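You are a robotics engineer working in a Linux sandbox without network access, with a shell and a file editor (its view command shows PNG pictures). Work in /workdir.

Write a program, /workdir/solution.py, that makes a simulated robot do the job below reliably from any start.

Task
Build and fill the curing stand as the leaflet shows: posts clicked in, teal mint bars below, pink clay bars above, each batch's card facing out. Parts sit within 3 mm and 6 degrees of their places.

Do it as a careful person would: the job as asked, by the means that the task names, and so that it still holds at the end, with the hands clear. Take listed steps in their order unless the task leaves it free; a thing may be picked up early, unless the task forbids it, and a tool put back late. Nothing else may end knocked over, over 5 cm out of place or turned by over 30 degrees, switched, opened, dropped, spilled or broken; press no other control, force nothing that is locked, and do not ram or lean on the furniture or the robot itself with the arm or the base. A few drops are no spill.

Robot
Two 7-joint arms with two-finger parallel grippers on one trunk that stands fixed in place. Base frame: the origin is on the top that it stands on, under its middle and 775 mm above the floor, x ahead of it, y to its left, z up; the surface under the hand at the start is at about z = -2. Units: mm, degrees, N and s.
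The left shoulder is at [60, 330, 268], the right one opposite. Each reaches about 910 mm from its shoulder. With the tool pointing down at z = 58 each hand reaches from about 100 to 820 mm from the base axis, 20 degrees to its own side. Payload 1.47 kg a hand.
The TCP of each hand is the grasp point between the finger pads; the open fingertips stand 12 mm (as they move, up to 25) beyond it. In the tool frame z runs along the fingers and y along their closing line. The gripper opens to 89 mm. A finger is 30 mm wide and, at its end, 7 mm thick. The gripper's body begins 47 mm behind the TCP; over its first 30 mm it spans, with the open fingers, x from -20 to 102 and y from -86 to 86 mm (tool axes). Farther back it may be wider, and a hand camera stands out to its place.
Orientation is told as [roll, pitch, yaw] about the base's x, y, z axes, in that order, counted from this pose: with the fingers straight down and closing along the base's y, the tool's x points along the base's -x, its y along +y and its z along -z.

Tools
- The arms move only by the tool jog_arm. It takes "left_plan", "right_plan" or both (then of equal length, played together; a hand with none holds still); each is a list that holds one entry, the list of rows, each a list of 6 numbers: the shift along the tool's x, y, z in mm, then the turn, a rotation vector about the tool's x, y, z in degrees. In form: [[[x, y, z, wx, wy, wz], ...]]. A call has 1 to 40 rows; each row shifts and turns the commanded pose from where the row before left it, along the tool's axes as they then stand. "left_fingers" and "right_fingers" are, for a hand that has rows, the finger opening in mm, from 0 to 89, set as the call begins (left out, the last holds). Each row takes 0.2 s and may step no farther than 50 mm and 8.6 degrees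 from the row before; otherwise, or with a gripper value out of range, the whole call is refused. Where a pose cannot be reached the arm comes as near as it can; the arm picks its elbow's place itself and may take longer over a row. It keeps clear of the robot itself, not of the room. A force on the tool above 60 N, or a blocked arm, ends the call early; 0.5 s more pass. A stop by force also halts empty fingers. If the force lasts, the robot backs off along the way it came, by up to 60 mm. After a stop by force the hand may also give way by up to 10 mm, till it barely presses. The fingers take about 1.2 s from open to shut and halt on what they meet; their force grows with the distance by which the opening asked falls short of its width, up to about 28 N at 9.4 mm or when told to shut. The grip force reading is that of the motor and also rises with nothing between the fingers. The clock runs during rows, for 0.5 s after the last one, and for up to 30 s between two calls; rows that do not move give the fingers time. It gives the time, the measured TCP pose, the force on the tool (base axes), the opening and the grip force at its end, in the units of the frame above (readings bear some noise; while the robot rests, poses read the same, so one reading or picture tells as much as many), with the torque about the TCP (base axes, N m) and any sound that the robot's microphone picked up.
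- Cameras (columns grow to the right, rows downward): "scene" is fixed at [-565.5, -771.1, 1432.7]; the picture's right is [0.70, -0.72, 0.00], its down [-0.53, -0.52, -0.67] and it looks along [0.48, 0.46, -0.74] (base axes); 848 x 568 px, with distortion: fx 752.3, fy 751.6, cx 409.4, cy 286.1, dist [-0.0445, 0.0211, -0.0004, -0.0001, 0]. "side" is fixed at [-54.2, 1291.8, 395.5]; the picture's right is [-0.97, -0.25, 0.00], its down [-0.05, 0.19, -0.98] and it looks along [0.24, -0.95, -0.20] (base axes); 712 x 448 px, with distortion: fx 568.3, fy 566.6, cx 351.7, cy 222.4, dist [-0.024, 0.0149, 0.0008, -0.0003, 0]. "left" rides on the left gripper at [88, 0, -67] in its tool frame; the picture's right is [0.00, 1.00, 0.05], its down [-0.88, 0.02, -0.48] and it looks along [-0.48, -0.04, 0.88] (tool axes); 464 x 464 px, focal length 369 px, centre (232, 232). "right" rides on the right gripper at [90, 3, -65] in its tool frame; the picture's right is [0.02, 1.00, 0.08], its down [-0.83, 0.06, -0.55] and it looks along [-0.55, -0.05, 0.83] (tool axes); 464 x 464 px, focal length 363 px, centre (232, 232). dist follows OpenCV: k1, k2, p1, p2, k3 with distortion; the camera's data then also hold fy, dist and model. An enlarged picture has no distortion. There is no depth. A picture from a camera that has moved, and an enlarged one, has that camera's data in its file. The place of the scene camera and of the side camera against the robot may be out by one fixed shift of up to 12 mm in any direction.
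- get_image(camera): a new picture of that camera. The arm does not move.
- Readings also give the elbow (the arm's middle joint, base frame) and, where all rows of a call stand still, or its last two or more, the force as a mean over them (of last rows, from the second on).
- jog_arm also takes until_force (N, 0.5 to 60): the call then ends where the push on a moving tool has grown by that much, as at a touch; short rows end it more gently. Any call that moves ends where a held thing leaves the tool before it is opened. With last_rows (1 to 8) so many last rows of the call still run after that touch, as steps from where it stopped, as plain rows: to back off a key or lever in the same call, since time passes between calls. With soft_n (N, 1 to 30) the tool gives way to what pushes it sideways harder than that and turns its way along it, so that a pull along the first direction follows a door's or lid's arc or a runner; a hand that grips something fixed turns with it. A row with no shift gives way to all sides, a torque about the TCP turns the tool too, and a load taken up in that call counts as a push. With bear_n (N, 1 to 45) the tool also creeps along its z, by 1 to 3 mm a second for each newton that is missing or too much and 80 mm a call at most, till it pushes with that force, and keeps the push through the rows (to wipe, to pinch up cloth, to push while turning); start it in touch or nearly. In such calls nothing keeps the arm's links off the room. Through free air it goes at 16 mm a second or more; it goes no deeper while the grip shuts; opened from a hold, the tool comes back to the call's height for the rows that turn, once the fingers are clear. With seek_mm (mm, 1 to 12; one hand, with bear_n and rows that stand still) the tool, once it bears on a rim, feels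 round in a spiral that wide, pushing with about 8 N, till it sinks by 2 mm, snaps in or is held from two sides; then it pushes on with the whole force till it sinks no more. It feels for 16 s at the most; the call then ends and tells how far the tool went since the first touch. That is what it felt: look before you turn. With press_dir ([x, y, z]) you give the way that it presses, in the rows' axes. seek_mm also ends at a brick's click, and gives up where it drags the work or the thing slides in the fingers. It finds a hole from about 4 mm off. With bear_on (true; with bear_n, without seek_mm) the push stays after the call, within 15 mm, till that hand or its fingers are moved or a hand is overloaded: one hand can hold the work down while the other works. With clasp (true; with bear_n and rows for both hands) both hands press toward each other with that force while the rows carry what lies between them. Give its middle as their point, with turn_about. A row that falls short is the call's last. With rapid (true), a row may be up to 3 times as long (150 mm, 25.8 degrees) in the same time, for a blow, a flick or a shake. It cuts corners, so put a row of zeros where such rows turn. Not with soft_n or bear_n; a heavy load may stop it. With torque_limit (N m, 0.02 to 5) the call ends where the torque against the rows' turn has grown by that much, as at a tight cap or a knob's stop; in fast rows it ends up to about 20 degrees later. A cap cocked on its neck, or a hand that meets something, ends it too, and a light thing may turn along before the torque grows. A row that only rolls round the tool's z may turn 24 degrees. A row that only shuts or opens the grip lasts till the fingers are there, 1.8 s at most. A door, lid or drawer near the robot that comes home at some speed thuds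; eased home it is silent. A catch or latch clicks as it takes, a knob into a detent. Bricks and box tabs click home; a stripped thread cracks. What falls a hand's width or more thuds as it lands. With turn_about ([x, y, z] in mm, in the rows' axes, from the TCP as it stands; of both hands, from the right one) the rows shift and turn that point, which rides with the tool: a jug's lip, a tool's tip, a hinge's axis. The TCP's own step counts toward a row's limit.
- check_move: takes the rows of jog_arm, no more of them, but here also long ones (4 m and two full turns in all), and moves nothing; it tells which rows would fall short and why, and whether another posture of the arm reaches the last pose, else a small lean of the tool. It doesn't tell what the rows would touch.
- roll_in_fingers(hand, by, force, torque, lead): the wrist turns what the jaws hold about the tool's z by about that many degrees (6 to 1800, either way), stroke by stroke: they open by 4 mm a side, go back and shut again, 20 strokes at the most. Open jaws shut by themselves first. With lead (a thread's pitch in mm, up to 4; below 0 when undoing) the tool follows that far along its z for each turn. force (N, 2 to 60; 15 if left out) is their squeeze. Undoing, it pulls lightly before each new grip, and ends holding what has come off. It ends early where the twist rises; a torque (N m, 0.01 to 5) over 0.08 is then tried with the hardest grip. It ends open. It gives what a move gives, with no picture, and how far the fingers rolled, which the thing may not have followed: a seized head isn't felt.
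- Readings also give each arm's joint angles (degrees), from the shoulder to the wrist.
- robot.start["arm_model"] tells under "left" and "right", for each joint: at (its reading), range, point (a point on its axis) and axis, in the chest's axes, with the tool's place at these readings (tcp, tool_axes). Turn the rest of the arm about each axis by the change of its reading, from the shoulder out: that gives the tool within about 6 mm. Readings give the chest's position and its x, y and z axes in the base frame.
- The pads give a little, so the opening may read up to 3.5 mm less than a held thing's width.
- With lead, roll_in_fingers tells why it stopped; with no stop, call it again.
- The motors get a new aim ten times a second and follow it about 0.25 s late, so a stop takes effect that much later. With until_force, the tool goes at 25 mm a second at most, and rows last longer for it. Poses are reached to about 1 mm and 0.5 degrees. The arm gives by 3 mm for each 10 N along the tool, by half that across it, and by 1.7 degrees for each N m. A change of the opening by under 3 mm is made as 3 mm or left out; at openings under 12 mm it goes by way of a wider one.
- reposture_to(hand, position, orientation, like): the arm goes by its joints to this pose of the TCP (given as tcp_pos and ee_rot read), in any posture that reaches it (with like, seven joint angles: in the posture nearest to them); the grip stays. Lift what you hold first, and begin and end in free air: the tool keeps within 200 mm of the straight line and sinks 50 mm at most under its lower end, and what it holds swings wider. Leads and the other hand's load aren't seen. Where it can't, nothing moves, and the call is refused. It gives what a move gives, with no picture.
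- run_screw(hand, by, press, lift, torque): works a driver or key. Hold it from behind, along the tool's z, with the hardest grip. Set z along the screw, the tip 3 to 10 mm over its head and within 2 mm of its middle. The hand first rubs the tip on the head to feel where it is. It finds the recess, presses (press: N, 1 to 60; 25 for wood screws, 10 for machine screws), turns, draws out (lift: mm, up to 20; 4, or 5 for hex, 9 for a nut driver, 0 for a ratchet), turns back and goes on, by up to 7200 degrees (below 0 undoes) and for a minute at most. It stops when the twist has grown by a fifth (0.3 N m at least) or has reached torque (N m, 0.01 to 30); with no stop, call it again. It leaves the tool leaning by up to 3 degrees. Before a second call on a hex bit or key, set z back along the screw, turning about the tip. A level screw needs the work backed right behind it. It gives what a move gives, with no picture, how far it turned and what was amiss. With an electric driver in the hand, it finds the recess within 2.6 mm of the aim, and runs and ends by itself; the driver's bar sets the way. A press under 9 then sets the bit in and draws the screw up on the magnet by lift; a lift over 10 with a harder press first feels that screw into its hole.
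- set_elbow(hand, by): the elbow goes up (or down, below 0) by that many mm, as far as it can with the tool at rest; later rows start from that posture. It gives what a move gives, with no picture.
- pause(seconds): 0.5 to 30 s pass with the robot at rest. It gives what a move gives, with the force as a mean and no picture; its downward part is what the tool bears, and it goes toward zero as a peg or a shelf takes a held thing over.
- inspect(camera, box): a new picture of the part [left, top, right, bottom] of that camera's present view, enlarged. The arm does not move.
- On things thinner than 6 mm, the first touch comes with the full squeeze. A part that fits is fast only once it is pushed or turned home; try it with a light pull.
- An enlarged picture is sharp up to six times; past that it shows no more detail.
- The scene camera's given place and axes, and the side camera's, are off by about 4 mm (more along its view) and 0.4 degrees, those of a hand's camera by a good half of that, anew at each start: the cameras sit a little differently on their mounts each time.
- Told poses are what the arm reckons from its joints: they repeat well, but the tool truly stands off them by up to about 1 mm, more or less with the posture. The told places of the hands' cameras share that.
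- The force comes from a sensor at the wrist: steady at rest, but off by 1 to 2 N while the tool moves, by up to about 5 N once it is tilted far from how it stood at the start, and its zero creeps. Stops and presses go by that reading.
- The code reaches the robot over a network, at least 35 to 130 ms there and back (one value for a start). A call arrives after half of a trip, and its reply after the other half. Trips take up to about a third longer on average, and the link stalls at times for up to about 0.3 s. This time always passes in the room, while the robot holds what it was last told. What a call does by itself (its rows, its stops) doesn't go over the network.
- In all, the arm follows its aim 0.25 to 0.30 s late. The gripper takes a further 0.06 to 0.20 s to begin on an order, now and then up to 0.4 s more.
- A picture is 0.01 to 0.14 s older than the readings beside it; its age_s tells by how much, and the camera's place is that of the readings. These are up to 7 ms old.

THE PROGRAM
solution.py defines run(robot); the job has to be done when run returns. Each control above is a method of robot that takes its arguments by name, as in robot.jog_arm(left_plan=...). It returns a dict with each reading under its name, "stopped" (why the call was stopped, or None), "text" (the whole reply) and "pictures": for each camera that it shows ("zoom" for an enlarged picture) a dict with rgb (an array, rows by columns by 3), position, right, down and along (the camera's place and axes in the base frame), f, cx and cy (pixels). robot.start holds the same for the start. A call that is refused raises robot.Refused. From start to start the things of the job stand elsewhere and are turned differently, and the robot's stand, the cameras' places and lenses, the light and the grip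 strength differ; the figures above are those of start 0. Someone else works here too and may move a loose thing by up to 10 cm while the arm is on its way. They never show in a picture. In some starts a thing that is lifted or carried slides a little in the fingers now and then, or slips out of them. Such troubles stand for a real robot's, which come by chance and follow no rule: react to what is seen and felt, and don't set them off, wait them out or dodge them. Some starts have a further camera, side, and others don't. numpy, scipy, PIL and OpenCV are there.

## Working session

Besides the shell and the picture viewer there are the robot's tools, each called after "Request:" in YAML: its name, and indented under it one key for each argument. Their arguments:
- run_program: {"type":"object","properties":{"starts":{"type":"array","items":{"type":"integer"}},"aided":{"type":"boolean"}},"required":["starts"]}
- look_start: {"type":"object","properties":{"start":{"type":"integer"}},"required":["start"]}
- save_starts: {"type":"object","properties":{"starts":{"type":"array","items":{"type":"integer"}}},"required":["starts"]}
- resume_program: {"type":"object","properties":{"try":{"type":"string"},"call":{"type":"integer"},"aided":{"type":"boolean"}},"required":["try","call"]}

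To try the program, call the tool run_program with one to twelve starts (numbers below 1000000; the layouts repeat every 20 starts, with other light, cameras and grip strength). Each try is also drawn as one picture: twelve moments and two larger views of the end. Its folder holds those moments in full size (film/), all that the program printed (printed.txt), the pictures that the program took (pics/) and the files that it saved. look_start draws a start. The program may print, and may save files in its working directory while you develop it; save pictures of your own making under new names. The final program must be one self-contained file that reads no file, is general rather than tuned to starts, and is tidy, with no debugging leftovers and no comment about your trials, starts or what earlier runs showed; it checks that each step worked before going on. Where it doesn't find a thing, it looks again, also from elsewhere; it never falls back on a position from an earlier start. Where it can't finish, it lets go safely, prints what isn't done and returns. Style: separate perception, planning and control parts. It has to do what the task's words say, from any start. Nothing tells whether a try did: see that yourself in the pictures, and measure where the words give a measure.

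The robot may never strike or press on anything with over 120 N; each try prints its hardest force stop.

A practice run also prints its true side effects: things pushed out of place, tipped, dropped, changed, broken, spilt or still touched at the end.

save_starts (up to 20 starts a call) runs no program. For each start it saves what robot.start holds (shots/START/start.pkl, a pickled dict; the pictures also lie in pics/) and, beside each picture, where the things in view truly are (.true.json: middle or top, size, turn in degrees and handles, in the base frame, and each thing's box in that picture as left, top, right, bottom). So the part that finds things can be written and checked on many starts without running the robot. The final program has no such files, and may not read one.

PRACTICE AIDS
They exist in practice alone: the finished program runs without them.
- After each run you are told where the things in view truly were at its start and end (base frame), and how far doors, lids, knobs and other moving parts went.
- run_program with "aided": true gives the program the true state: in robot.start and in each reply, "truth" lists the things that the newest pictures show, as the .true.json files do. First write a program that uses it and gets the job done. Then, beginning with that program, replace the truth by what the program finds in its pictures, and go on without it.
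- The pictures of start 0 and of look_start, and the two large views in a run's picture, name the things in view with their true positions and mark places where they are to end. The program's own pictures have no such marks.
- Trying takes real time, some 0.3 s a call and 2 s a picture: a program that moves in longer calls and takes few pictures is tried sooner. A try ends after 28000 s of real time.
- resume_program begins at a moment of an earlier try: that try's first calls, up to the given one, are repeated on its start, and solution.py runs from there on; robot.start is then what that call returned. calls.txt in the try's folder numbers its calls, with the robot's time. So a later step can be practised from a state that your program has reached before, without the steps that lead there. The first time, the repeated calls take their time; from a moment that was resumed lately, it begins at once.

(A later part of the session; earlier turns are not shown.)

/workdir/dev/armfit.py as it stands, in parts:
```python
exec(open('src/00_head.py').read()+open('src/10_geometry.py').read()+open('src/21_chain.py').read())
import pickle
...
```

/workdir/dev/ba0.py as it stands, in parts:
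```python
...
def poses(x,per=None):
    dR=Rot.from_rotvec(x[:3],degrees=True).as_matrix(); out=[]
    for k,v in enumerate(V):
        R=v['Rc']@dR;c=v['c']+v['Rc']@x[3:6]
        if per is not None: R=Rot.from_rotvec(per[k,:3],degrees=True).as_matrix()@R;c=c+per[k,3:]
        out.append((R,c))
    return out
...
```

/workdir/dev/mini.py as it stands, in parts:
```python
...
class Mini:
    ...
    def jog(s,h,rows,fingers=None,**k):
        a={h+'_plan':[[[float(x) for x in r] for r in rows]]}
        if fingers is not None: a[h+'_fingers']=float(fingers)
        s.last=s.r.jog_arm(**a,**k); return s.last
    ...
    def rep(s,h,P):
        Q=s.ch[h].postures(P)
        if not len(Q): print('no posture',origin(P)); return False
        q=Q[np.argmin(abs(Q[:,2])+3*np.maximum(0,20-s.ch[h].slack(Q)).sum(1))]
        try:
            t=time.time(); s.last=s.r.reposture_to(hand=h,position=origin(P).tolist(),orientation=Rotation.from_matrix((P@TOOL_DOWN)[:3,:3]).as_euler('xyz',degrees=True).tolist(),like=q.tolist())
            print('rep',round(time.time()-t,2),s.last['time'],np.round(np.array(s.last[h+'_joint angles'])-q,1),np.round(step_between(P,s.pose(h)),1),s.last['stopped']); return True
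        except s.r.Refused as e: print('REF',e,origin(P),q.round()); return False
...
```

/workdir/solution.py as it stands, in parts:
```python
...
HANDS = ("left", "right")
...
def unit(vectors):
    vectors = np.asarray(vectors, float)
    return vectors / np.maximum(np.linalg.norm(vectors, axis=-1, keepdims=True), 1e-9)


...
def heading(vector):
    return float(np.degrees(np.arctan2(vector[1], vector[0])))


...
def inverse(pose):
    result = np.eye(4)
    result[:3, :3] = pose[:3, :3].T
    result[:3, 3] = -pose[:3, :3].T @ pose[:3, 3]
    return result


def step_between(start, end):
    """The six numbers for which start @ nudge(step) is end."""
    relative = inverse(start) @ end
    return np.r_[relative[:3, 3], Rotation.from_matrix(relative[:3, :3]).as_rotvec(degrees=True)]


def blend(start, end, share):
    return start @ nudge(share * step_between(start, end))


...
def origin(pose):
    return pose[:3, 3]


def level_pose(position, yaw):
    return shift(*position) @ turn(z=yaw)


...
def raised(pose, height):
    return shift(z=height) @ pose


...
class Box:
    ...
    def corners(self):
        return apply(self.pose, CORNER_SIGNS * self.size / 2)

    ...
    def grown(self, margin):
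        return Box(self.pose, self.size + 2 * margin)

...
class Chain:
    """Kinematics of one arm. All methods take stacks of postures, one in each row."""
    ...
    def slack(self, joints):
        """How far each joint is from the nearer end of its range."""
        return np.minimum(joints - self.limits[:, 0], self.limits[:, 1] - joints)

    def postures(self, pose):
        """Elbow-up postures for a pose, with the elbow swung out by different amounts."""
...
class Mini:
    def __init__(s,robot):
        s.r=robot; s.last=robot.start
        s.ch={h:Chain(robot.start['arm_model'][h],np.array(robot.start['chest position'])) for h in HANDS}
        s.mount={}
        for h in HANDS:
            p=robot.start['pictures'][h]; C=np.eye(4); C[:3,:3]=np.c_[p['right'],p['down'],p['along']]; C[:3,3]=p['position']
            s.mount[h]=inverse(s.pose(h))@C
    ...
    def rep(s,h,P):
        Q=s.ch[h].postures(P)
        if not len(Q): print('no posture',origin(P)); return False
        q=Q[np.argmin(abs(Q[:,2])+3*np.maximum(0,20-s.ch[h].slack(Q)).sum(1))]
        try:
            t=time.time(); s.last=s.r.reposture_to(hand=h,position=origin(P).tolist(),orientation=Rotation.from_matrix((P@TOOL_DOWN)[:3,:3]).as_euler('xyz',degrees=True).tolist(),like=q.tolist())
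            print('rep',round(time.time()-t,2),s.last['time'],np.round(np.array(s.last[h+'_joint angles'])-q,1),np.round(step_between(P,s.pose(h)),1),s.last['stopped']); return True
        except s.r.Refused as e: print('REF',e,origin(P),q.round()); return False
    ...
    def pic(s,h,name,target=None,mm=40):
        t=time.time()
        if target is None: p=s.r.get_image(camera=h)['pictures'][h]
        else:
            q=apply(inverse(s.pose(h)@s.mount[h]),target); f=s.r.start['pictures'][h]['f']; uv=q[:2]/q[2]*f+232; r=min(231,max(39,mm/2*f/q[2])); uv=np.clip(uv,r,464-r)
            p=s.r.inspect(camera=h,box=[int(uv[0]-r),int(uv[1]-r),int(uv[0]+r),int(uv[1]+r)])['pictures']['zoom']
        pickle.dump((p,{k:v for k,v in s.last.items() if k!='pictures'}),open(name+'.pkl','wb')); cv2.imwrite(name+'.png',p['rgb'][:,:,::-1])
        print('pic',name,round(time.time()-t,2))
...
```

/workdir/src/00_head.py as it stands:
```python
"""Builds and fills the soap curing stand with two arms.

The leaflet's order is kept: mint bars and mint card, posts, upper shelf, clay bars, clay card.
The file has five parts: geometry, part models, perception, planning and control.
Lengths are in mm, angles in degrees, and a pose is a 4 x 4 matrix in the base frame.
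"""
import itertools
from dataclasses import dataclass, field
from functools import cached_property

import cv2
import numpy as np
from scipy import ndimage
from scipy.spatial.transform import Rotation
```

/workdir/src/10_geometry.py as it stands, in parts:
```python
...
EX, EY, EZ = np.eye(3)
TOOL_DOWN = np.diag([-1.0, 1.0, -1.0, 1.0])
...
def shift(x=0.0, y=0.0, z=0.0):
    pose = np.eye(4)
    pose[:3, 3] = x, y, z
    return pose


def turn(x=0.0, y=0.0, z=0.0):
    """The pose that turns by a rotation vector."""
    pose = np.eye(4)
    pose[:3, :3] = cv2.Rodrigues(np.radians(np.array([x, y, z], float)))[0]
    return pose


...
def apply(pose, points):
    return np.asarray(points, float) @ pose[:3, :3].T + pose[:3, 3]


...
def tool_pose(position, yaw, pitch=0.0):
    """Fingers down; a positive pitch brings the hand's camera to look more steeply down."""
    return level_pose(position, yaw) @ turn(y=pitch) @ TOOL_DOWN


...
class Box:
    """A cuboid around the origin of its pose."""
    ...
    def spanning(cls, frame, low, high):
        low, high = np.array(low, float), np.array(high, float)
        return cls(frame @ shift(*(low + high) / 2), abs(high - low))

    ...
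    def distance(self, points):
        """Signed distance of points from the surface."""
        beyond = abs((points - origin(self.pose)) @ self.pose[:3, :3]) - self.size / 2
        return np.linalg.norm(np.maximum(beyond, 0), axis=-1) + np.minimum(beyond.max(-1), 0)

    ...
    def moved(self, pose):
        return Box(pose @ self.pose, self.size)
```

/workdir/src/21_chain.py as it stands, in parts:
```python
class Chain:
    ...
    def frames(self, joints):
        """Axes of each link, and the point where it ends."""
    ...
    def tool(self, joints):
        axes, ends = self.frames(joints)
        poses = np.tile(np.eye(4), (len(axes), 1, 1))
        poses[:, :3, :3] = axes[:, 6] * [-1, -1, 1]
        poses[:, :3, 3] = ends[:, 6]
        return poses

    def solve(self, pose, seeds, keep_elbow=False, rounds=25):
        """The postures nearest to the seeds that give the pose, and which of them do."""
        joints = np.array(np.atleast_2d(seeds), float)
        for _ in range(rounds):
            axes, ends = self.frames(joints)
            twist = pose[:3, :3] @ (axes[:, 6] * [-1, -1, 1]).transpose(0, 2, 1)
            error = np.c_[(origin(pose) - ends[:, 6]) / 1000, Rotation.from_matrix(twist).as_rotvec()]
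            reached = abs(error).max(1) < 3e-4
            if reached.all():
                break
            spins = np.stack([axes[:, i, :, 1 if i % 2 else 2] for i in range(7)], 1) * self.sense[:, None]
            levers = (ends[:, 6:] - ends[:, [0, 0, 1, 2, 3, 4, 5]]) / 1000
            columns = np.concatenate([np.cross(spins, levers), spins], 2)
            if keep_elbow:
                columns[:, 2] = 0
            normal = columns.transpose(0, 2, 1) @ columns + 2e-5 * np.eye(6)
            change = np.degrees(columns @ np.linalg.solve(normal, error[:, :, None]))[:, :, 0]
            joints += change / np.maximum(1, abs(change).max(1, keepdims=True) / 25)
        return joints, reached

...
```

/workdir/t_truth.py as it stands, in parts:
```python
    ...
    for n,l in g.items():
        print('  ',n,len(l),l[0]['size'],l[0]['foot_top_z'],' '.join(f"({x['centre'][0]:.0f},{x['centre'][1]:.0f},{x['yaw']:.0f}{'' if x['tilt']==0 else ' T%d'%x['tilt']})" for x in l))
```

View /workdir/v/a.png

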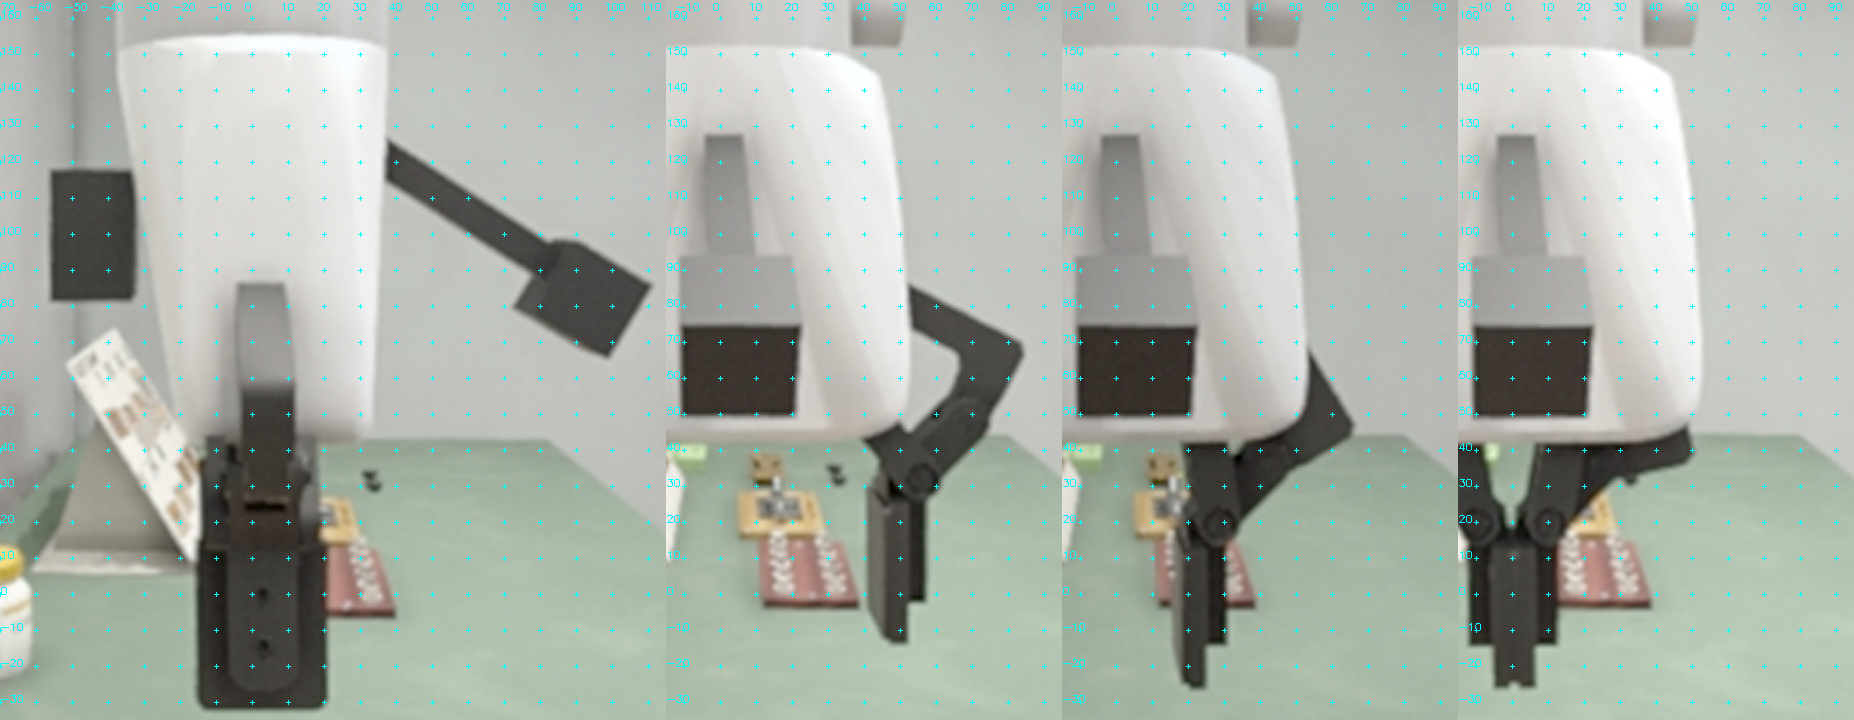

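```bash
cd /workdir; cat > src/20_robot_model.py <<'E'
# ======================================================================================
# Models of the robot and the parts
# ======================================================================================

FULL_OPENING = 89.0
PAD_WIDTH = 30.0

# Balls that cover an arm: link, centre in the link's frame, radius.
ARM_BALLS = np.array([
    (0, 0, 0, -235, 48), (0, 0, 0, -190, 47), (0, 0, 0, -145, 47), (0, 0, 0, -100, 48),
    (0, 0, 18, -55, 50), (0, 0, -18, -55, 50), (0, 0, 40, 0, 50), (0, 0, -40, 0, 50),
    (1, 0, 22, 60, 48), (1, 0, -22, 60, 48), (1, 0, 0, 120, 52), (1, 0, 0, 170, 48),
    (2, 0, 0, 220, 50), (2, 30, 0, 265, 58), (3, 0, 40, 0, 48), (3, 0, -40, 0, 48),
    (3, -45, 25, 55, 48), (3, -45, -25, 55, 48), (3, -77, 0, 115, 50), (3, -77, 0, 180, 45),
    (4, 0, 0, -105, 45), (4, 0, 0, -50, 50), (5, 0, 33, 0, 44), (5, 0, -33, 0, 44),
    (5, -40, 0, 5, 52), (5, -76, 0, 15, 44), (5, -76, 0, 70, 42)], float)
COLUMN_BALLS, WRIST_BALLS = slice(0, 12), slice(22, None)
HAND_BALLS = np.array([(0, 0, -120, 56), (0, 0, -70, 58), (0, 55, -50, 36), (0, -55, -50, 36),
                       (0, 32, 0, 34), (0, -32, 0, 34), (90, 0, -78, 30), (58, 0, -105, 20)], float)
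MAST_BALLS = np.array([(-22, 0, 25, 58), (-22, 0, 75, 58), (-95, 0, 110, 45), (-150, 0, 110, 40)]
                      + [(-25 - 0.2 * (z - 100), 0, z, 32) for z in range(130, 900, 45)]
                      + [(-130, y, 900, 90) for y in (-50, 50)], float)


def fingertip_depth(opening):
    """How far the fingertips stand beyond the TCP; they swing on links."""
    return np.sqrt(55.0 ** 2 - (opening / 2 - 9.3) ** 2) - 30.0


def finger_boxes(opening):
    """Pads, their backs and the knuckles in the tool frame."""
    tip, inner, boxes = fingertip_depth(opening), opening / 2, []
    for side in (1, -1):
        for half_width, start, end, top, bottom in ((15, 0, 6.5, -39, 0), (9, 5, 12.5, -39, -6),
                                                    (15.5, 1.5, 17, -62, -38)):
            boxes.append(Box.spanning(np.eye(4), (-half_width, side * (inner + start), tip + top),
                                      (half_width, side * (inner + end), tip + bottom)))
    return boxes


def hand_boxes(opening):
    """Links, body and camera of a gripper in the tool frame."""
    tip, inner = fingertip_depth(opening), opening / 2
    spans = [((-26, -54, -95), (34, 54, -42)), ((-38, -52, -150), (38, 52, -95)),
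             ((-57, -22, -119), (-30, 22, -80)), ((68, -22, -100), (112, 22, -52)),
             ((35, -10, -128), (80, 10, -88))]
    spans += [((-8, side * (inner + 12), -86), (8, side * (50 + 0.8 * inner), tip - 50)) for side in (1, -1)]
    return [Box.spanning(np.eye(4), low, high) for low, high in spans]


E
python3 - <<'E'
s=open('src/21_chain.py').read()
s=s.replace('''    def solve(self''','''    def balls(self, joints):
        """Centres of the balls that cover the arm."""
        axes, ends = self.frames(joints)
        links = ARM_BALLS[:, 0].astype(int)
        return ends[:, np.maximum(links - 1, 0)] + np.einsum("nbij,bj->nbi", axes[:, links], ARM_BALLS[:, 1:4])

    def body(self, joints):
        """Centre and radius of each ball that covers the arm and its hand in one posture."""
        hand = apply(self.tool(joints)[0], HAND_BALLS[:, :3])
        return np.r_[np.c_[self.balls(joints)[0], ARM_BALLS[:, 4]], np.c_[hand, HAND_BALLS[:, 3]]]

    def solve(self''')
open('src/21_chain.py','w').write(s)
E
cat src/00_head.py src/10_geometry.py src/20_robot_model.py src/21_chain.py dev/mini.py - > solution.py <<'E'
import re
def selfgap(ch,q):
    B=ch.balls(q)[0]; T=ch.tool(q)[0]; C=B[COLUMN_BALLS]; rc=ARM_BALLS[COLUMN_BALLS,4]
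    g=min((b.moved(T).distance(C)-rc).min() for b in hand_boxes(40)+finger_boxes(40))
    w=(np.linalg.norm(B[WRIST_BALLS][:,None]-C,axis=2)-rc-ARM_BALLS[WRIST_BALLS,4][:,None]).min()
    return round(g),round(w)
def run(robot):
    m=Mini(robot); h='right'; ch=m.ch[h]
    m.jog(h,[[0]*6],40)
    m.rep(h,tool_pose([160,-620,250],110))
    az=-75; d=np.array([np.cos(np.radians(az)),np.sin(np.radians(az)),0]); t=np.cross(EZ,d)
    for tilt,side in [(0,0),(20,0),(40,0),(20,20),(20,-20),(0,30),(0,-30),(-25,0)]:
      for yaw in [180,90,-90,25]:
        P=shift(*(np.array([60,-330,70])+d*300))@turn(*(t*tilt+d*side))@turn(z=az+yaw)@TOOL_DOWN
        if not m.rep(h,P): continue
        rows=[(P[:3,:3].T@(-d*6)).tolist()+[0,0,0]]*40
        r=robot.check_move(right_plan=[rows]); k=re.search(r'rows? (\d+)',r['text']); k=int(k.group(1)) if k else 41
        q=np.array(m.last[h+'_joint angles'])
        for i in range(k): q=ch.solve(shift(*(-d*6*i))@P,q)[0][0]
        print('PROBE',tilt,side,yaw,'r',300-6*(k-1),q.round(),selfgap(ch,q),re.sub(r'.*?\(row \d+: ','',r['text'],1)[:45])
    m.rep(h,tool_pose([330,-450,250],-90))
    m.rep(h,tool_pose([428,-290,110],-90)); print('X',m.rep(h,tool_pose([428,-60,110],-90)),m.last['time'])
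    print(' '*3000)
E
```

```text
(no output)
```

Request:
run_program:
  starts: [0]
  aided: true

```text
start 0: the program ran to its end; ended at 135 s after 69 calls; force stops 0; side effects: none; picture: runs/006_start0/film.png
truly, at the start (base frame, mm): upper shelf middle [241.0, 34.0, 9.0], turned -95.0 degrees; mint soap bar middle [480.0, -347.0, 27.0], turned -5.0 degrees; mint soap bar middle [283.0, -261.0, 27.0], turned -161.0 degrees; mint soap bar middle [186.0, 390.0, 27.0], turned -25.0 degrees; mint soap bar middle [236.0, -287.0, 27.0], turned 170.0 degrees; mint soap bar middle [66.0, -215.0, 27.0], turned 153.0 degrees; mint soap bar middle [363.0, -201.0, 27.0], turned -158.0 degrees; mint card middle [418.0, 413.0, 24.0], turned -93.0 degrees; clay soap bar middle [204.0, 272.0, 27.0], turned -112.0 degrees; clay soap bar middle [347.0, 281.0, 27.0], turned 88.0 degrees; clay soap bar middle [477.0, 421.0, 27.0], turned 7.0 degrees; clay soap bar middle [552.0, -190.0, 27.0], turned -82.0 degrees; clay soap bar middle [128.0, 204.0, 27.0], turned 163.0 degrees; clay soap bar middle [294.0, 235.0, 27.0], turned -155.0 degrees; clay card middle [381.0, -312.0, 24.0], turned -93.0 degrees; shelf post middle [456.0, 270.0, 64.0], turned -93.0 degrees
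truly, at the end (base frame, mm): upper shelf middle [241.0, 34.0, 9.0], turned -95.0 degrees; mint soap bar middle [480.0, -347.0, 27.0], turned -5.0 degrees; mint soap bar middle [283.0, -261.0, 27.0], turned -161.0 degrees; mint soap bar middle [186.0, 390.0, 27.0], turned -25.0 degrees; mint soap bar middle [236.0, -287.0, 27.0], turned 170.0 degrees; mint soap bar middle [66.0, -215.0, 27.0], turned 153.0 degrees; mint soap bar middle [363.0, -201.0, 27.0], turned -158.0 degrees; mint card middle [418.0, 413.0, 24.0], turned -93.0 degrees; clay soap bar middle [204.0, 272.0, 27.0], turned -112.0 degrees; clay soap bar middle [347.0, 281.0, 27.0], turned 88.0 degrees; clay soap bar middle [477.0, 421.0, 27.0], turned 7.0 degrees; clay soap bar middle [552.0, -190.0, 27.0], turned -82.0 degrees; clay soap bar middle [128.0, 204.0, 27.0], turned 163.0 degrees; clay soap bar middle [294.0, 235.0, 27.0], turned -155.0 degrees; clay card middle [381.0, -312.0, 24.0], turned -93.0 degrees; shelf post middle [456.0, 270.0, 64.0], turned -93.0 degrees
```

```bash
cd /workdir; R=$(ls -d runs/* | tail -1); grep 'PROBE\|REF' $R/printed.txt | tr -s ' ' | tr -d . | cut -c7-120; grep -v '^ *$' $R/printed.txt | tail -4
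```

```text
0 0 180 r 162 [-75 -65 -1 188 -1 57 1] (57, 5) joint 2, 4 at its end (1 is at the shoulder);
0 0 90 r 162 [-75 -65 0 188 0 57 90] (49, 5) joint 2, 4 at its end (1 is at the shoulder);
0 0 -90 r 162 [-75 -65 0 188 0 57 -90] (49, 5) joint 2, 4 at its end (1 is at the shoulder);
0 0 25 r 198 [-75 -45 0 182 0 43 155] (43, 38) the arm would meet the robot's body; short by
20 0 180 r 96 [-70 -54 -8 183 -6 71 4] (22, 29) the arm would meet the robot's body; short by
20 0 90 r 120 [-68 -44 -9 179 -7 65 95] (20, 50) the arm would meet the robot's body; short by
20 0 -90 r 120 [-66 -44 -12 179 -9 65 -83] (20, 49) the arm would meet the robot's body; short by
20 0 25 r 126 [-64 -42 -15 177 -10 64 163] (2, 54) the arm would meet the robot's body; short by
40 0 180 r 102 [-71 -18 -5 167 -1 71 1] (32, 110) the arm would meet the robot's body; short by
40 0 90 r 108 [-72 -16 -3 166 -1 70 91] (24, 116) the arm would meet the robot's body; short by
40 0 -90 r 108 [-76 -16 1 166 0 70 -90] (24, 118) the arm would meet the robot's body; short by
40 0 25 r 108 [-75 -16 -0 166 -0 70 155] (16, 118) the arm would meet the robot's body; short by
20 20 180 r 90 [-98 -46 -2 181 9 72 -29] (17, 35) the arm would meet the robot's body; short by
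20 20 90 r 108 [-93 -39 -5 178 8 67 64] (9, 48) the arm would meet the robot's body; short by
20 20 -90 r 108 [ -92 -39 -6 178 8 67 -116] (9, 48) the arm would meet the robot's body; short by
20 20 25 r 102 [-86 -42 -15 179 1 68 134] (7, 40) the arm would meet the robot's body; short by
20 -20 180 r 96 [-52 -43 0 180 -10 70 29] (23, 41) the arm would meet the robot's body; short by
20 -20 90 r 114 [-51 -37 -4 177 -14 67 120] (15, 57) the arm would meet the robot's body; short by
20 -20 -90 r 114 [-51 -37 -3 177 -14 67 -60] (15, 57) the arm would meet the robot's body; short by
20 -20 25 r 138 [-11 -42 -52 170 -41 77 206] (5, 54) the arm would meet the robot's body; short by
0 30 180 r 138 [-105 -48 -12 183 17 63 -47] (37, 13) the arm would meet the robot's body; short by
0 30 90 r 138 [-106 -47 -10 183 18 64 42] (27, 13) the arm would meet the robot's body; short by
0 30 -90 r 138 [-106 -47 -11 183 18 63 -137] (27, 13) the arm would meet the robot's body; short by
0 30 25 r 138 [-108 -47 -7 183 20 64 106] (14, 15) the arm would meet the robot's body; short by
0 -30 180 r 120 [-38 -54 10 186 -15 69 49] (20, 4) the arm would meet the robot's body; short by
0 -30 90 r 138 [-41 -47 6 183 -21 64 140] (27, 15) the arm would meet the robot's body; short by
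0 -30 -90 r 138 [-39 -47 2 183 -24 65 -38] (27, 17) the arm would meet the robot's body; short by
0 -30 25 r 168 [ -44 -37 -0 178 -30 59 -153] (10, 39) the arm would meet the robot's body; short by
-25 0 180 r 300 [-66 -17 13 175 72 -6 -52] (150, 42) the arm would meet the robot's body; short by
-25 0 90 r 294 [-69 -19 17 176 76 -4 37] (134, 34) the arm would meet the robot's body; short by
-25 0 -90 r 294 [ -70 -23 5 183 23 -5 -105] (134, 22) the arm would meet the robot's body; short by
-25 0 25 r 294 [-71 -19 19 175 78 -4 100] (107, 35) the arm would meet the robot's body; short by
rep 2.39 131.4 [ 1.7 -0.1 -1.5  0.1 -0.9 -0.1  0.8] [-0.1 -0.4  0.  -0.1  0.  -0. ] None
rep 0.75 132.9 [ 0.1 -0.1  0.  -0.  -0.1 -0.   0.2] [ 0.5 -0.2  0.  -0.  -0.1 -0. ] None
rep 1.32 135.0 [-2.3  0.1  2.2 -0.1 -0.5  0.   0.3] [-0.6  0.8 -0.3 -0.1 -0.   0.1] None
X True 135.0
```

```bash
cd /workdir; cat > src/30_view.py <<'E'
# ======================================================================================
# Perception: pictures
# ======================================================================================

def camera_pose(picture):
    left, _, right = np.linalg.svd(np.c_[picture["right"], picture["down"], picture["along"]])
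    pose = shift(*picture["position"])
    pose[:3, :3] = left @ right
    return pose


@dataclass(eq=False)
class Mount:
    """Where a camera is told to sit on its hand, and the correction found for that."""
    told: np.ndarray = field(default_factory=lambda: np.eye(4))
    correction: np.ndarray = field(default_factory=lambda: np.eye(4))

    @property
    def pose(self):
        return self.told @ self.correction


class View:
    """A picture without distortion, with its camera and the parts of the robot that it shows."""

    def __init__(self, picture, robot_balls, mount=None, opening=None):
        self.focal = np.array([picture["f"], picture.get("fy", picture["f"])], float)
        self.centre = np.array([picture["cx"], picture["cy"]]) - 0.5
        self.rgb = np.ascontiguousarray(picture["rgb"], np.uint8)
        if np.any(picture.get("dist", 0)):
            matrix = np.diag([*self.focal, 1.0])
            matrix[:2, 2] = self.centre
            self.rgb = cv2.undistort(self.rgb, matrix, np.array(picture["dist"], float))
        self.size = np.array(self.rgb.shape[1::-1])
        self.told = camera_pose(picture)
        self.mount = mount or Mount()
        self.opening = opening
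        self.robot_balls = robot_balls

    @property
    def on_hand(self):
        return self.opening is not None

    @property
    def pose(self):
        return self.told @ self.mount.correction

    @property
    def eye(self):
        return origin(self.pose)

    @property
    def tool(self):
        return self.told @ inverse(self.mount.told)

    def project(self, points):
        local = apply(inverse(self.pose), points)
        return local[..., :2] / np.maximum(local[..., 2:], 1e-3) * self.focal + self.centre

    def rays(self, pixels):
        flat = (np.asarray(pixels, float) - self.centre) / self.focal
        return unit(np.concatenate([flat, np.ones_like(flat[..., :1])], -1) @ self.pose[:3, :3].T)

    def on_level(self, pixels, height):
        rays = self.rays(pixels)
        return self.eye + rays * (height - self.eye[2]) / np.minimum(rays[..., 2:], -1e-3)

    def pixels_per_mm(self, point):
        return self.focal[0] / max(apply(inverse(self.pose), point)[2], 1.0)

    def sample(self, image, pixels):
        """Values of an image at pixel positions of any shape; zero outside."""
        flat = np.clip(pixels, -9, 9999).astype(np.float32).reshape(-1, 2)
        padded = np.resize(flat, (-(-max(len(flat), 1) // 1024), 1024, 2))
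        values = cv2.remap(image, padded, None, cv2.INTER_LINEAR)
        return values.reshape(-1, *image.shape[2:])[:len(flat)].reshape(pixels.shape[:-1] + image.shape[2:])

    def paint(self, canvas, points, value=1):
        """Fills the outline of the convex body that has these points."""
        local = apply(inverse(self.pose), points)
        front, behind = local[local[:, 2] >= 15], local[local[:, 2] < 15]
        if len(front) and len(behind):
            share = (front[:, None, 2:] - 15) / (front[:, None, 2:] - behind[:, 2:])
            front = np.r_[front, (front[:, None] + share * (behind - front[:, None])).reshape(-1, 3)]
        if len(front):
            pixels = front[:, :2] / front[:, 2:] * self.focal + self.centre
            cv2.fillConvexPoly(canvas, cv2.convexHull(np.round(pixels * 8).astype(np.int32)), value, shift=3)
        return canvas

    def cover(self, boxes):
        """Which pixels the boxes cover."""
        canvas = np.zeros(self.rgb.shape[:2], np.uint8)
        for box in boxes:
            self.paint(canvas, box.corners())
        return canvas

    @cached_property
    def clear(self):
        """One where the picture does not show the robot."""
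        own = finger_boxes(self.opening) + hand_boxes(self.opening)[-2:] if self.on_hand else []
        robot = self.cover([box.grown(1.0).moved(self.tool) for box in own])
        for ball in self.robot_balls:
            if np.linalg.norm(ball[:3] - self.eye) > 1.2 * ball[3]:
                self.paint(robot, ball[:3] + 1.15 * ball[3] * BALL_POINTS)
        robot[[0, -1]] = robot[:, [0, -1]] = 1
        return (1 - robot).astype(np.float32)

    def shows(self, points):
        return self.sample(self.clear, self.project(points)) > 0.99

    @cached_property
    def colours(self):
        return Colours(self.rgb, self.clear)


BALL_POINTS = unit([step for step in itertools.product((-1, 0, 1), repeat=3) if any(step)])


def hidden(eye, points, boxes):
    """Which points lie behind or inside one of the boxes, seen from the eye."""
    result = np.zeros(len(points), bool)
    for box in boxes:
        start = (eye - origin(box.pose)) @ box.pose[:3, :3]
        way = (points - eye) @ box.pose[:3, :3] + 1e-9
        low, high = (-box.size / 2 - start) / way, (box.size / 2 - start) / way
        enter, leave = np.minimum(low, high).max(1), np.maximum(low, high).min(1)
        result |= (enter < leave) & (enter < 1) & (leave > 0)
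    return result


E
cat > src/50_space.py <<'E'
# ======================================================================================
# Planning: free space, postures and routes
# ======================================================================================

FAR = 60.0


def stack_boxes(boxes):
    return (np.array([box.pose for box in boxes]).reshape(-1, 4, 4),
            np.array([box.size / 2 for box in boxes]).reshape(-1, 3))


def separation(poses_a, halves_a, poses_b, halves_b):
    """For pairs of cuboids, the widest gap along any axis that can part them."""
    axes_a, axes_b = poses_a[:, :3, :3].transpose(0, 2, 1), poses_b[:, :3, :3].transpose(0, 2, 1)
    crossed = np.cross(axes_a[:, :, None], axes_b[:, None]).reshape(-1, 9, 3)
    axes = unit(np.concatenate([axes_a, axes_b, crossed + 1e-6], 1))
    between = abs(axes @ (poses_a - poses_b)[:, :3, 3:])
    spans = abs(axes @ poses_a[:, :3, :3]) @ halves_a[..., None] + abs(axes @ poses_b[:, :3, :3]) @ halves_b[..., None]
    return (between - spans)[..., 0].max(1)


class Obstacles:
    """Cuboids that the hands and their loads must keep off."""

    def __init__(self, boxes):
        self.boxes = boxes
        self.poses, self.halves = stack_boxes(boxes)

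    def distances(self, points):
        """From points of any shape to each cuboid."""
        local = np.einsum("...ki,kij->...kj", points[..., None, :] - self.poses[:, :3, 3], self.poses[:, :3, :3])
        return np.linalg.norm(np.maximum(abs(local) - self.halves, 0), axis=-1)

    def gaps(self, tools, shape):
        """For each tool pose, the least gap of the cuboids that ride on the tool."""
        local, halves = stack_boxes(shape)
        placed = np.reshape(tools, (-1, 1, 4, 4)) @ local
        close = self.distances(placed[..., :3, 3]) < np.linalg.norm(halves, axis=1)[:, None] + FAR / 2
        pose, part, other = np.nonzero(close)
        gaps = np.full(len(placed), FAR / 2)
        if len(pose):
            np.minimum.at(gaps, pose, separation(placed[pose, part], halves[part], self.poses[other], self.halves[other]))
        return gaps


class Space:
    """Where one arm can be, among the obstacles and the rest of the robot."""
    MOST_FOLDED = 174.0
    TRAVEL_GAP = 22.0

    def __init__(self, chain, obstacles, other_arm):
        self.chain, self.obstacles = chain, obstacles
        self.others = np.r_[other_arm, MAST_BALLS]

    def room(self, joints):
        """For each posture, how much room the arm has beyond what it needs."""
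        joints = np.atleast_2d(joints)
        centres, radii, tools = self.chain.balls(joints), ARM_BALLS[:, 4], self.chain.tool(joints)
        column, girth = centres[:, COLUMN_BALLS], radii[COLUMN_BALLS]
        robot = np.concatenate([column, np.tile(self.others[:, :3], (len(joints), 1, 1))], 1)
        in_tool = (robot - tools[:, None, :3, 3]) @ tools[:, :3, :3]
        hand = HAND_SHAPE.distances(in_tool).min(2) - np.r_[girth, self.others[:, 3]]
        wrist = np.linalg.norm(centres[:, WRIST_BALLS, None] - column[:, None], axis=3) - girth - radii[WRIST_BALLS, None]
        links = np.linalg.norm(centres[:, 8:, None] - self.others[:, :3], axis=3) - self.others[:, 3] - radii[8:, None]
        room = self.obstacles.distances(centres[:, 11:]).min(2) - radii[11:]
        return np.min([hand.min(1) - 24, wrist.min((1, 2)) - 20, links.min((1, 2)) - 25, room.min(1) - 15,
                       4 * (self.MOST_FOLDED - joints[:, 3]), 4 * (joints[:, 3] - 28)], axis=0)

    def strain(self, joints):
        """How awkward each posture is; infinite where the arm has no room."""
        room = self.room(joints)
        cost = (abs(joints[:, 2]) / 40 + np.maximum(0, 18 - self.chain.slack(joints)).sum(1) / 6
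                + np.maximum(0, 20 - abs(joints[:, 5])) / 8 + np.maximum(0, 30 - room) / 12)
        return np.where((room > 0) & (self.chain.slack(joints).min(1) > 2), cost, np.inf)

    def posture(self, poses, near=None):
        """The best posture for the first pose from which straight moves reach the others, and its cost."""
        first = joints = self.chain.postures(poses[0])
        if not len(first):
            return None, np.inf
        cost = self.strain(first)
        for pose in poses[1:]:
            joints, reached = self.chain.solve(pose, joints, rounds=8)
            cost = np.maximum(cost, np.where(reached, self.strain(joints), np.inf))
        if near is not None:
            cost = cost + abs(first - near).max(1) / 200
        best = np.argmin(cost)
        return (first[best], cost[best]) if np.isfinite(cost[best]) else (None, np.inf)

    def passable(self, start, end, shape):
        """Whether all joints can turn evenly from one posture to the other."""
        joints = np.linspace(start, end, 3 + int(max(abs(end - start)[:6].max() / 2.5, abs(end - start)[6] / 8)))
        tools = self.chain.tool(joints)
        path = tools[:, :3, 3]
        chord = np.linspace(path[0], path[-1], len(path))
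        if np.linalg.norm(path - chord, axis=1).max() > 170 or path[:, 2].min() < chord[:, 2].min() - 35:
            return False
        gaps, room = self.obstacles.gaps(tools, shape), self.room(joints)
        needed = np.minimum(*(gaps[i] - 3 + 0.1 * np.linalg.norm(path - path[i], axis=1) for i in (0, -1)))
        return bool((gaps >= np.minimum(needed, self.TRAVEL_GAP)).all() and room.min() >= min(0, *room[[0, -1]]) - 4)

    def waypoints(self, start, goal):
        """Postures above both ends, and drawn-in postures between them."""
        found = []
        for joints in (start, goal):
            pose = self.chain.tool(joints)[0]
            away = [raised(pose, height) for height in (45, 100, 170, 260)] + [raised(pose @ shift(z=-110), 40)]
            for target in away:
                solved, reached = self.chain.solve(target, joints)
                found += list(solved[reached])
        swings = [joints[0] + joints[2] for joints in (start, (start + goal) / 2, goal)]
        for swing, roll in zip(swings, np.linspace(start[6], goal[6], 3)):
            found += [np.array([swing, lift, 0, fold, 0, 180 - lift - fold, roll])
                      for lift, fold in ((-25, 135), (-35, 120))]
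        found = np.array(found)
        return list(found[np.isfinite(self.strain(found))])

    def route(self, start, goal, shape):
        """The postures to pass on the quickest free way, or None."""
        if self.passable(start, goal, shape):
            return [goal]
        nodes = np.array([start, goal] + self.waypoints(start, goal))
        times = 1 + abs(nodes[:, None] - nodes).max(2) / 50
        times[0, 1] = times[1, 0] = np.inf
        checked = set()
        while True:
            lengths, onward = csgraph.dijkstra(times, indices=1, return_predecessors=True)
            if not np.isfinite(lengths[0]):
                return None
            way = [0]
            while way[-1] != 1:
                way.append(onward[way[-1]])
            for leg in set(zip(way, way[1:])) - checked:
                checked.add(leg)
                if not self.passable(nodes[leg[0]], nodes[leg[1]], shape):
                    times[leg] = times[leg[::-1]] = np.inf
                    break
            else:
                return list(nodes[way[1:]])


def gripper_shape(opening):
    return finger_boxes(opening) + hand_boxes(opening)


HAND_SHAPE = Obstacles(gripper_shape(45.0))


E
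sed -i 's/^from scipy.spatial.transform import Rotation/from scipy.optimize import least_squares\nfrom scipy.sparse import csgraph\nfrom scipy.spatial.transform import Rotation/' src/00_head.py
cat > src/60_arm.py <<'E'
# ======================================================================================
# Control: arms and cameras
# ======================================================================================

class Trouble(Exception):
    """A step did not work out; the job looks again and goes on."""


class Rig:
    """The robot and its latest readings."""

    def __init__(self, robot):
        self.robot = robot
        self.readings = dict(robot.start)
        self.arms = [Arm(self, hand) for hand in HANDS]
        self.fixed_cameras = [name for name in robot.start["pictures"] if name not in HANDS]

    def call(self, control, **arguments):
        reply = getattr(self.robot, control)(**arguments)
        self.readings.update(reply)
        return reply

    def other(self, arm):
        return self.arms[1 - self.arms.index(arm)]

    def balls(self, looking=None):
        """Balls that cover the robot, but for the hand that looks."""
        bodies = [arm.chain.body(arm.joints)[:len(ARM_BALLS) if arm is looking else None] for arm in self.arms]
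        return np.concatenate(bodies + [MAST_BALLS])

    def fixed_views(self):
        return [View(self.robot.get_image(camera=name)["pictures"][name], self.balls()) for name in self.fixed_cameras]


class Arm:
    """One arm with its gripper and camera."""
    STILL = [0.0] * 6

    def __init__(self, rig, hand):
        self.rig, self.hand = rig, hand
        start = rig.robot.start
        self.chain = Chain(start["arm_model"][hand], np.array(start["chest position"]))
        picture = start["pictures"][hand]
        self.mount = Mount(inverse(self.pose) @ camera_pose(picture))
        self.focal, self.centre = picture["f"], np.array([picture["cx"], picture["cy"]])
        self.picture_size = np.array(picture["rgb"].shape[1::-1])
        self.load = []

    def reading(self, name):
        return np.array(self.rig.readings[f"{self.hand}_{name}"], float)

    @property
    def pose(self):
        pose = shift(*self.reading("tcp_pos"))
        pose[:3, :3] = Rotation.from_euler("xyz", self.reading("ee_rot"), degrees=True).as_matrix()
        return pose @ TOOL_DOWN

    @property
    def joints(self):
        return self.reading("joint angles")

    @property
    def opening(self):
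        return float(self.reading("width"))

    @property
    def force(self):
        return self.reading("force")

    @property
    def shape(self):
        return gripper_shape(self.opening) + self.load

    def jog(self, rows, opening=None, **options):
        """Plays the rows, in several calls if need be, and returns the last reply."""
        if opening is not None:
            options[f"{self.hand}_fingers"] = float(np.clip(opening, 0, FULL_OPENING))
        for first in range(0, len(rows), 40):
            options[f"{self.hand}_plan"] = [np.array(rows[first:first + 40], float).tolist()]
            reply = self.rig.call("jog_arm", **options)
            if reply["stopped"]:
                break
        return reply

    def rows_through(self, poses, stride=25.0, swing=7.0):
        """Rows from the present pose through the given ones, none longer than stride and swing."""
        rows = []
        for start, end in zip([self.pose] + poses, poses):
            step = step_between(start, end)
            count = 1 + int(max(np.linalg.norm(step[:3]) / stride, np.linalg.norm(step[3:]) / swing))
            marks = [blend(start, end, share) for share in np.linspace(0, 1, count + 1)]
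            rows += [step_between(a, b) for a, b in zip(marks, marks[1:])]
        return rows

    def slide(self, pose, opening=None, stride=25.0, rest=0, **options):
        """Moves straight to a pose and stands still for some rows."""
        return self.jog(self.rows_through([pose], stride) + [self.STILL] * rest, opening, **options)

    def can_pass(self, poses):
        """Asks the robot whether straight moves through the poses are in reach."""
        rows = np.array(self.rows_through(poses, stride=500, swing=90)[:40]).tolist()
        return "fall short" not in self.rig.robot.check_move(**{f"{self.hand}_plan": [rows]})["text"]

    def set_fingers(self, opening):
        return self.jog([self.STILL] * 2, opening)

    def reposture(self, joints):
        """Goes to a posture by the joints. Returns the reply, or None if the robot declines."""
        pose = self.chain.tool(joints)[0]
        angles = Rotation.from_matrix((pose @ TOOL_DOWN)[:3, :3]).as_euler("xyz", degrees=True)
        try:
            return self.rig.call("reposture_to", hand=self.hand, position=origin(pose).tolist(),
                                 orientation=angles.tolist(), like=joints.tolist())
        except self.rig.robot.Refused:
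            return None

    def settle(self):
        return self.rig.call("pause", seconds=0.5)

    def view(self, points=None):
        """A picture from the hand, enlarged around the given points if there are any."""
        if points is None:
            picture = self.rig.robot.get_image(camera=self.hand)["pictures"][self.hand]
        else:
            local = apply(inverse(self.pose @ self.mount.pose), points)
            pixels = local[:, :2] / np.maximum(local[:, 2:], 10) * self.focal + self.centre
            low, high = np.clip([pixels.min(0), pixels.max(0)], 0, self.picture_size)
            half = np.clip((high - low).max() / 2, self.picture_size.min() / 11, self.picture_size.min() / 2)
            middle = np.clip((low + high) / 2, half, self.picture_size - half)
            box = [int(edge) for edge in np.r_[middle - half, middle + half]]
            picture = self.rig.robot.inspect(camera=self.hand, box=box)["pictures"]["zoom"]
        return View(picture, self.rig.balls(self), self.mount, self.opening)


E
cat > dev/tail_data.py <<'E'
import pickle, time
def aim(arm,target,dist,yaw,pitch,row=-0.1):
    P=tool_pose([0,0,0],yaw,pitch); return shift(*(np.array(target)-apply(P@arm.mount.pose,dist*unit([0,row,1]))))@P
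def run(robot):
    rig=Rig(robot); D={'views':[]}; truth={}
    def addtruth(r):
        for t in r.get('truth',[]): truth[(t['name'],round(t['centre'][0]/8),round(t['centre'][1]/8))]=t
    for n in ('get_image','inspect'):
        def w(f):
            def g(**k):
                r=f(**k); addtruth(r); return r
            return g
        setattr(robot,n,w(getattr(robot,n)))
    addtruth(robot.start)
    cards=[t for t in truth.values() if 'card' in t['name']]
    z0=min(t['foot_top_z'][0] for t in truth.values())
    S=level_pose([*np.mean([c['centre'][:2] for c in cards],0),z0],cards[0]['yaw'])
    obst=Obstacles([Box.spanning(S,(-900,-700,-50),(900,400,135)),Box.spanning(S,(-260,130,0),(260,400,230)),Box.spanning(S,(-260,190,0),(260,400,320)),Box.spanning(S,(-1500,300,0),(1500,500,1500))])
    def go(arm,poses,costs=None):
        o=rig.other(arm); sp=Space(arm.chain,obst,o.chain.body(o.joints))
        t=time.time(); opts=[sp.posture([P],arm.joints) if obst.gaps(P,arm.shape)[0]>10 else (None,np.inf) for P in poses]
        c=np.array([x[1] for x in opts])+(0 if costs is None else costs)
        for i in np.argsort(c)[:4]:
            if not np.isfinite(c[i]): break
            way=sp.route(arm.joints,opts[i][0],arm.shape)
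            if way is None: print('no route'); continue
            tp=time.time()-t
            for q in way:
                t0=rig.readings['time']; dq=abs(q-arm.joints).max(); r=arm.reposture(q)
                if r is None: print('REFUSED',arm.hand,arm.joints.round(),q.round()); break
                print('leg',arm.hand,'plan %.2f'%tp,'dq',round(dq),'dt',round(r['time']-t0,1),r['stopped'],q.round())
            else:
                arm.settle(); return True
        print('FAILED',arm.hand,origin(poses[0]).round()); return False
    def keep(tag,v,hand=None): D['views'].append((tag,hand,v.__dict__.copy()|{'mount':v.mount.told}))
    def down(arm): 
        a=arm.mount.pose[:3,:3]@unit([0,-0.1,1]); return np.degrees(np.arctan2(-a[0],a[2]))
    for arm,s in zip(rig.arms,(1,-1)):
        if go(arm,[aim(arm,[400,s*130,0],600,-s*25,down(arm)-16)]): keep('first',arm.view(),arm.hand)
    for arm,s in zip(rig.arms,(-1,1)):
        for u,v in [(170,-270),(170,20),(450,60),(450,-250)]:
            if go(arm,[aim(arm,apply(S,[s*u,v,0]),520,y,down(arm)) for y in range(0,360,45)]): keep('survey',arm.view(),arm.hand)
        go(arm,[tool_pose([60+320*np.cos(np.radians(a)),-s*(330+320*np.sin(np.radians(a))),280],180-s*a) for a in (75,100,125)])
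    for v in rig.fixed_views(): keep('fixed',v)
    yaw=heading(S[:3,1])
    for arm,s in zip(rig.arms,(-1,1)):
        for y,p,d in [(s*20,0,400),(s*90,-5,420),(s*160,25,400),(s*90,45,400)]:
            if go(arm,[aim(arm,apply(S,[0,0,20]),d,yaw+y+e,p,-0.2) for e in (0,20,-20)],np.array([0,1,1])):
                keep('cal',arm.view(),arm.hand)
                for e in (-1,1): keep('calz',arm.view(apply(S,[e*150,0,20])+60*BALL_POINTS),arm.hand)
        for w in (30,89):
            arm.set_fingers(w)
            for e in (-1,1): keep('finger',arm.view(apply(arm.pose,[0,e*(w/2+3),fingertip_depth(w)-8]+20*BALL_POINTS)),arm.hand)
        go(arm,[tool_pose([60+320*np.cos(np.radians(a)),-s*(330+320*np.sin(np.radians(a))),280],180-s*a) for a in (75,100,125)])
    D['truth']=list(truth.values()); D['S']=S
    pickle.dump(D,open('data.pkl','wb'))
    print(' '*3000)
E
cat src/{00_head,10_geometry,20_robot_model,21_chain,30_view,50_space,60_arm}.py dev/tail_data.py > solution.py; df -h . | tail -1
```

```text
/dev/vda        252G  1.7G   80G   2% /
```

Request:
run_program:
  starts: [16,9]
  aided: true

```text
start 16: the program ran to its end; ended at 67 s after 61 calls; force stops 0; side effects: none; picture: runs/007_start16/film.png
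truly, at the start (base frame, mm): upper shelf middle [293.0, -249.0, 6.0], turned 123.0 degrees; mint soap bar middle [117.0, -75.0, 23.0], turned 34.0 degrees; mint soap bar middle [586.0, -420.0, 23.0], turned 95.0 degrees; mint soap bar middle [834.0, -255.0, 23.0], turned 144.0 degrees; mint soap bar middle [77.0, 72.0, 23.0], turned -46.0 degrees; mint soap bar middle [147.0, 194.0, 23.0], turned 0.0 degrees; mint soap bar middle [649.0, -530.0, 23.0], turned -175.0 degrees; mint card middle [196.0, 239.0, 21.0], turned -45.0 degrees; clay soap bar middle [465.0, -182.0, 23.0], turned 30.0 degrees; clay soap bar middle [303.0, 391.0, 23.0], turned 128.0 degrees; clay soap bar middle [19.0, 155.0, 23.0], turned -101.0 degrees; clay soap bar middle [593.0, -288.0, 23.0], turned 122.0 degrees; clay soap bar middle [253.0, 133.0, 23.0], turned 101.0 degrees; clay soap bar middle [510.0, -356.0, 23.0], turned -122.0 degrees; clay card middle [786.0, -361.0, 21.0], turned -45.0 degrees; shelf post middle [344.0, 156.0, 61.0], turned -45.0 degrees
truly, at the end (base frame, mm): upper shelf middle [293.0, -249.0, 6.0], turned 123.0 degrees; mint soap bar middle [117.0, -75.0, 23.0], turned 34.0 degrees; mint soap bar middle [586.0, -420.0, 23.0], turned 95.0 degrees; mint soap bar middle [834.0, -255.0, 23.0], turned 144.0 degrees; mint soap bar middle [77.0, 72.0, 23.0], turned -46.0 degrees; mint soap bar middle [147.0, 194.0, 23.0], turned 0.0 degrees; mint soap bar middle [649.0, -530.0, 23.0], turned -175.0 degrees; mint card middle [196.0, 239.0, 21.0], turned -45.0 degrees; clay soap bar middle [465.0, -182.0, 23.0], turned 30.0 degrees; clay soap bar middle [303.0, 391.0, 23.0], turned 128.0 degrees; clay soap bar middle [19.0, 155.0, 23.0], turned -101.0 degrees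; clay soap bar middle [593.0, -288.0, 23.0], turned 122.0 degrees; clay soap bar middle [253.0, 133.0, 23.0], turned 101.0 degrees; clay soap bar middle [510.0, -356.0, 23.0], turned -122.0 degrees; clay card middle [786.0, -361.0, 21.0], turned -45.0 degrees; shelf post middle [344.0, 156.0, 61.0], turned -45.0 degrees

start 9: the program ran to its end; ended at 92 s after 90 calls; force stops 0; side effects: none; picture: runs/007_start9/film.png
truly, at the start (base frame, mm): upper shelf middle [210.0, -151.0, 4.0], turned 81.0 degrees; mint soap bar middle [417.0, -14.0, 22.0], turned 1.0 degrees; mint soap bar middle [450.0, 396.0, 22.0], turned 141.0 degrees; mint soap bar middle [154.0, -457.0, 22.0], turned 104.0 degrees; mint soap bar middle [622.0, -296.0, 22.0], turned -1.0 degrees; mint soap bar middle [152.0, 195.0, 22.0], turned 44.0 degrees; mint soap bar middle [409.0, 87.0, 22.0], turned 105.0 degrees; mint card middle [491.0, 300.0, 19.0], turned -85.0 degrees; clay soap bar middle [426.0, -672.0, 22.0], turned -102.0 degrees; clay soap bar middle [469.0, -512.0, 22.0], turned -144.0 degrees; clay soap bar middle [455.0, -418.0, 22.0], turned -55.0 degrees; clay soap bar middle [353.0, -208.0, 22.0], turned 25.0 degrees; clay soap bar middle [673.0, -432.0, 22.0], turned -171.0 degrees; clay soap bar middle [267.0, 202.0, 22.0], turned 79.0 degrees; clay card middle [563.0, -556.0, 19.0], turned -85.0 degrees; shelf post middle [553.0, 139.0, 60.0], turned -85.0 degrees
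truly, at the end (base frame, mm): upper shelf middle [210.0, -151.0, 4.0], turned 81.0 degrees; mint soap bar middle [417.0, -14.0, 22.0], turned 1.0 degrees; mint soap bar middle [450.0, 396.0, 22.0], turned 141.0 degrees; mint soap bar middle [154.0, -457.0, 22.0], turned 104.0 degrees; mint soap bar middle [622.0, -296.0, 22.0], turned -1.0 degrees; mint soap bar middle [152.0, 195.0, 22.0], turned 44.0 degrees; mint soap bar middle [409.0, 87.0, 22.0], turned 105.0 degrees; mint card middle [491.0, 300.0, 19.0], turned -85.0 degrees; clay soap bar middle [426.0, -672.0, 22.0], turned -102.0 degrees; clay soap bar middle [469.0, -512.0, 22.0], turned -144.0 degrees; clay soap bar middle [455.0, -418.0, 22.0], turned -55.0 degrees; clay soap bar middle [353.0, -208.0, 22.0], turned 25.0 degrees; clay soap bar middle [673.0, -432.0, 22.0], turned -171.0 degrees; clay soap bar middle [267.0, 202.0, 22.0], turned 79.0 degrees; clay card middle [563.0, -556.0, 19.0], turned -85.0 degrees; shelf post middle [553.0, 139.0, 60.0], turned -85.0 degrees
```

```bash
cd /workdir; for R in $(ls -d runs/* | tail -2); do echo $R; du -sh $R; grep -v '^ *$' $R/printed.txt | grep -v ^leg | cut -c1-150;  grep ^leg $R/printed.txt | awk '{printf "%s/%s/%s ", $4,$6,$8}'; done
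```

```text
runs/007_start16
33M	runs/007_start16
no route
no route
FAILED left [143. 639. 280.]
FAILED right [ 906. -327.  417.]
FAILED left [ 652. -188.  255.]
no route
no route
FAILED left [143. 639. 280.]
FAILED right [468. -89. 327.]
FAILED right [ 534. -117.  342.]
FAILED right [ 404. -111.  313.]
FAILED right [346.  72. 261.]
0.01/49/1.7 0.01/310/6.9 0.04/151/3.8 0.05/16/2.0 0.05/15/1.2 0.04/89/2.6 0.04/136/4.3 0.04/93/3.1 0.03/63/2.1 0.03/36/1.7 0.02/84/2.5 0.02/80/2.5 0.01/51/2.0 0.02/269/6.3 0.02/3/1.0 runs/007_start9
47M	runs/007_start9
FAILED left [ 544. -301.  266.]
0.01/47/1.7 0.01/43/1.8 0.04/29/1.5 0.04/58/2.1 0.03/44/2.5 0.04/59/2.9 0.02/123/3.4 0.04/35/1.5 0.03/46/2.0 0.03/28/1.7 0.04/52/2.1 0.02/109/3.0 0.04/74/2.7 0.04/75/2.4 0.02/279/6.6 0.01/43/1.9 0.05/66/3.2 0.05/68/2.1 0.02/154/3.9 0.01/58/2.3 0.02/36/1.8 0.01/60/2.3 0.05/69/2.6 0.05/68/2.2 
```

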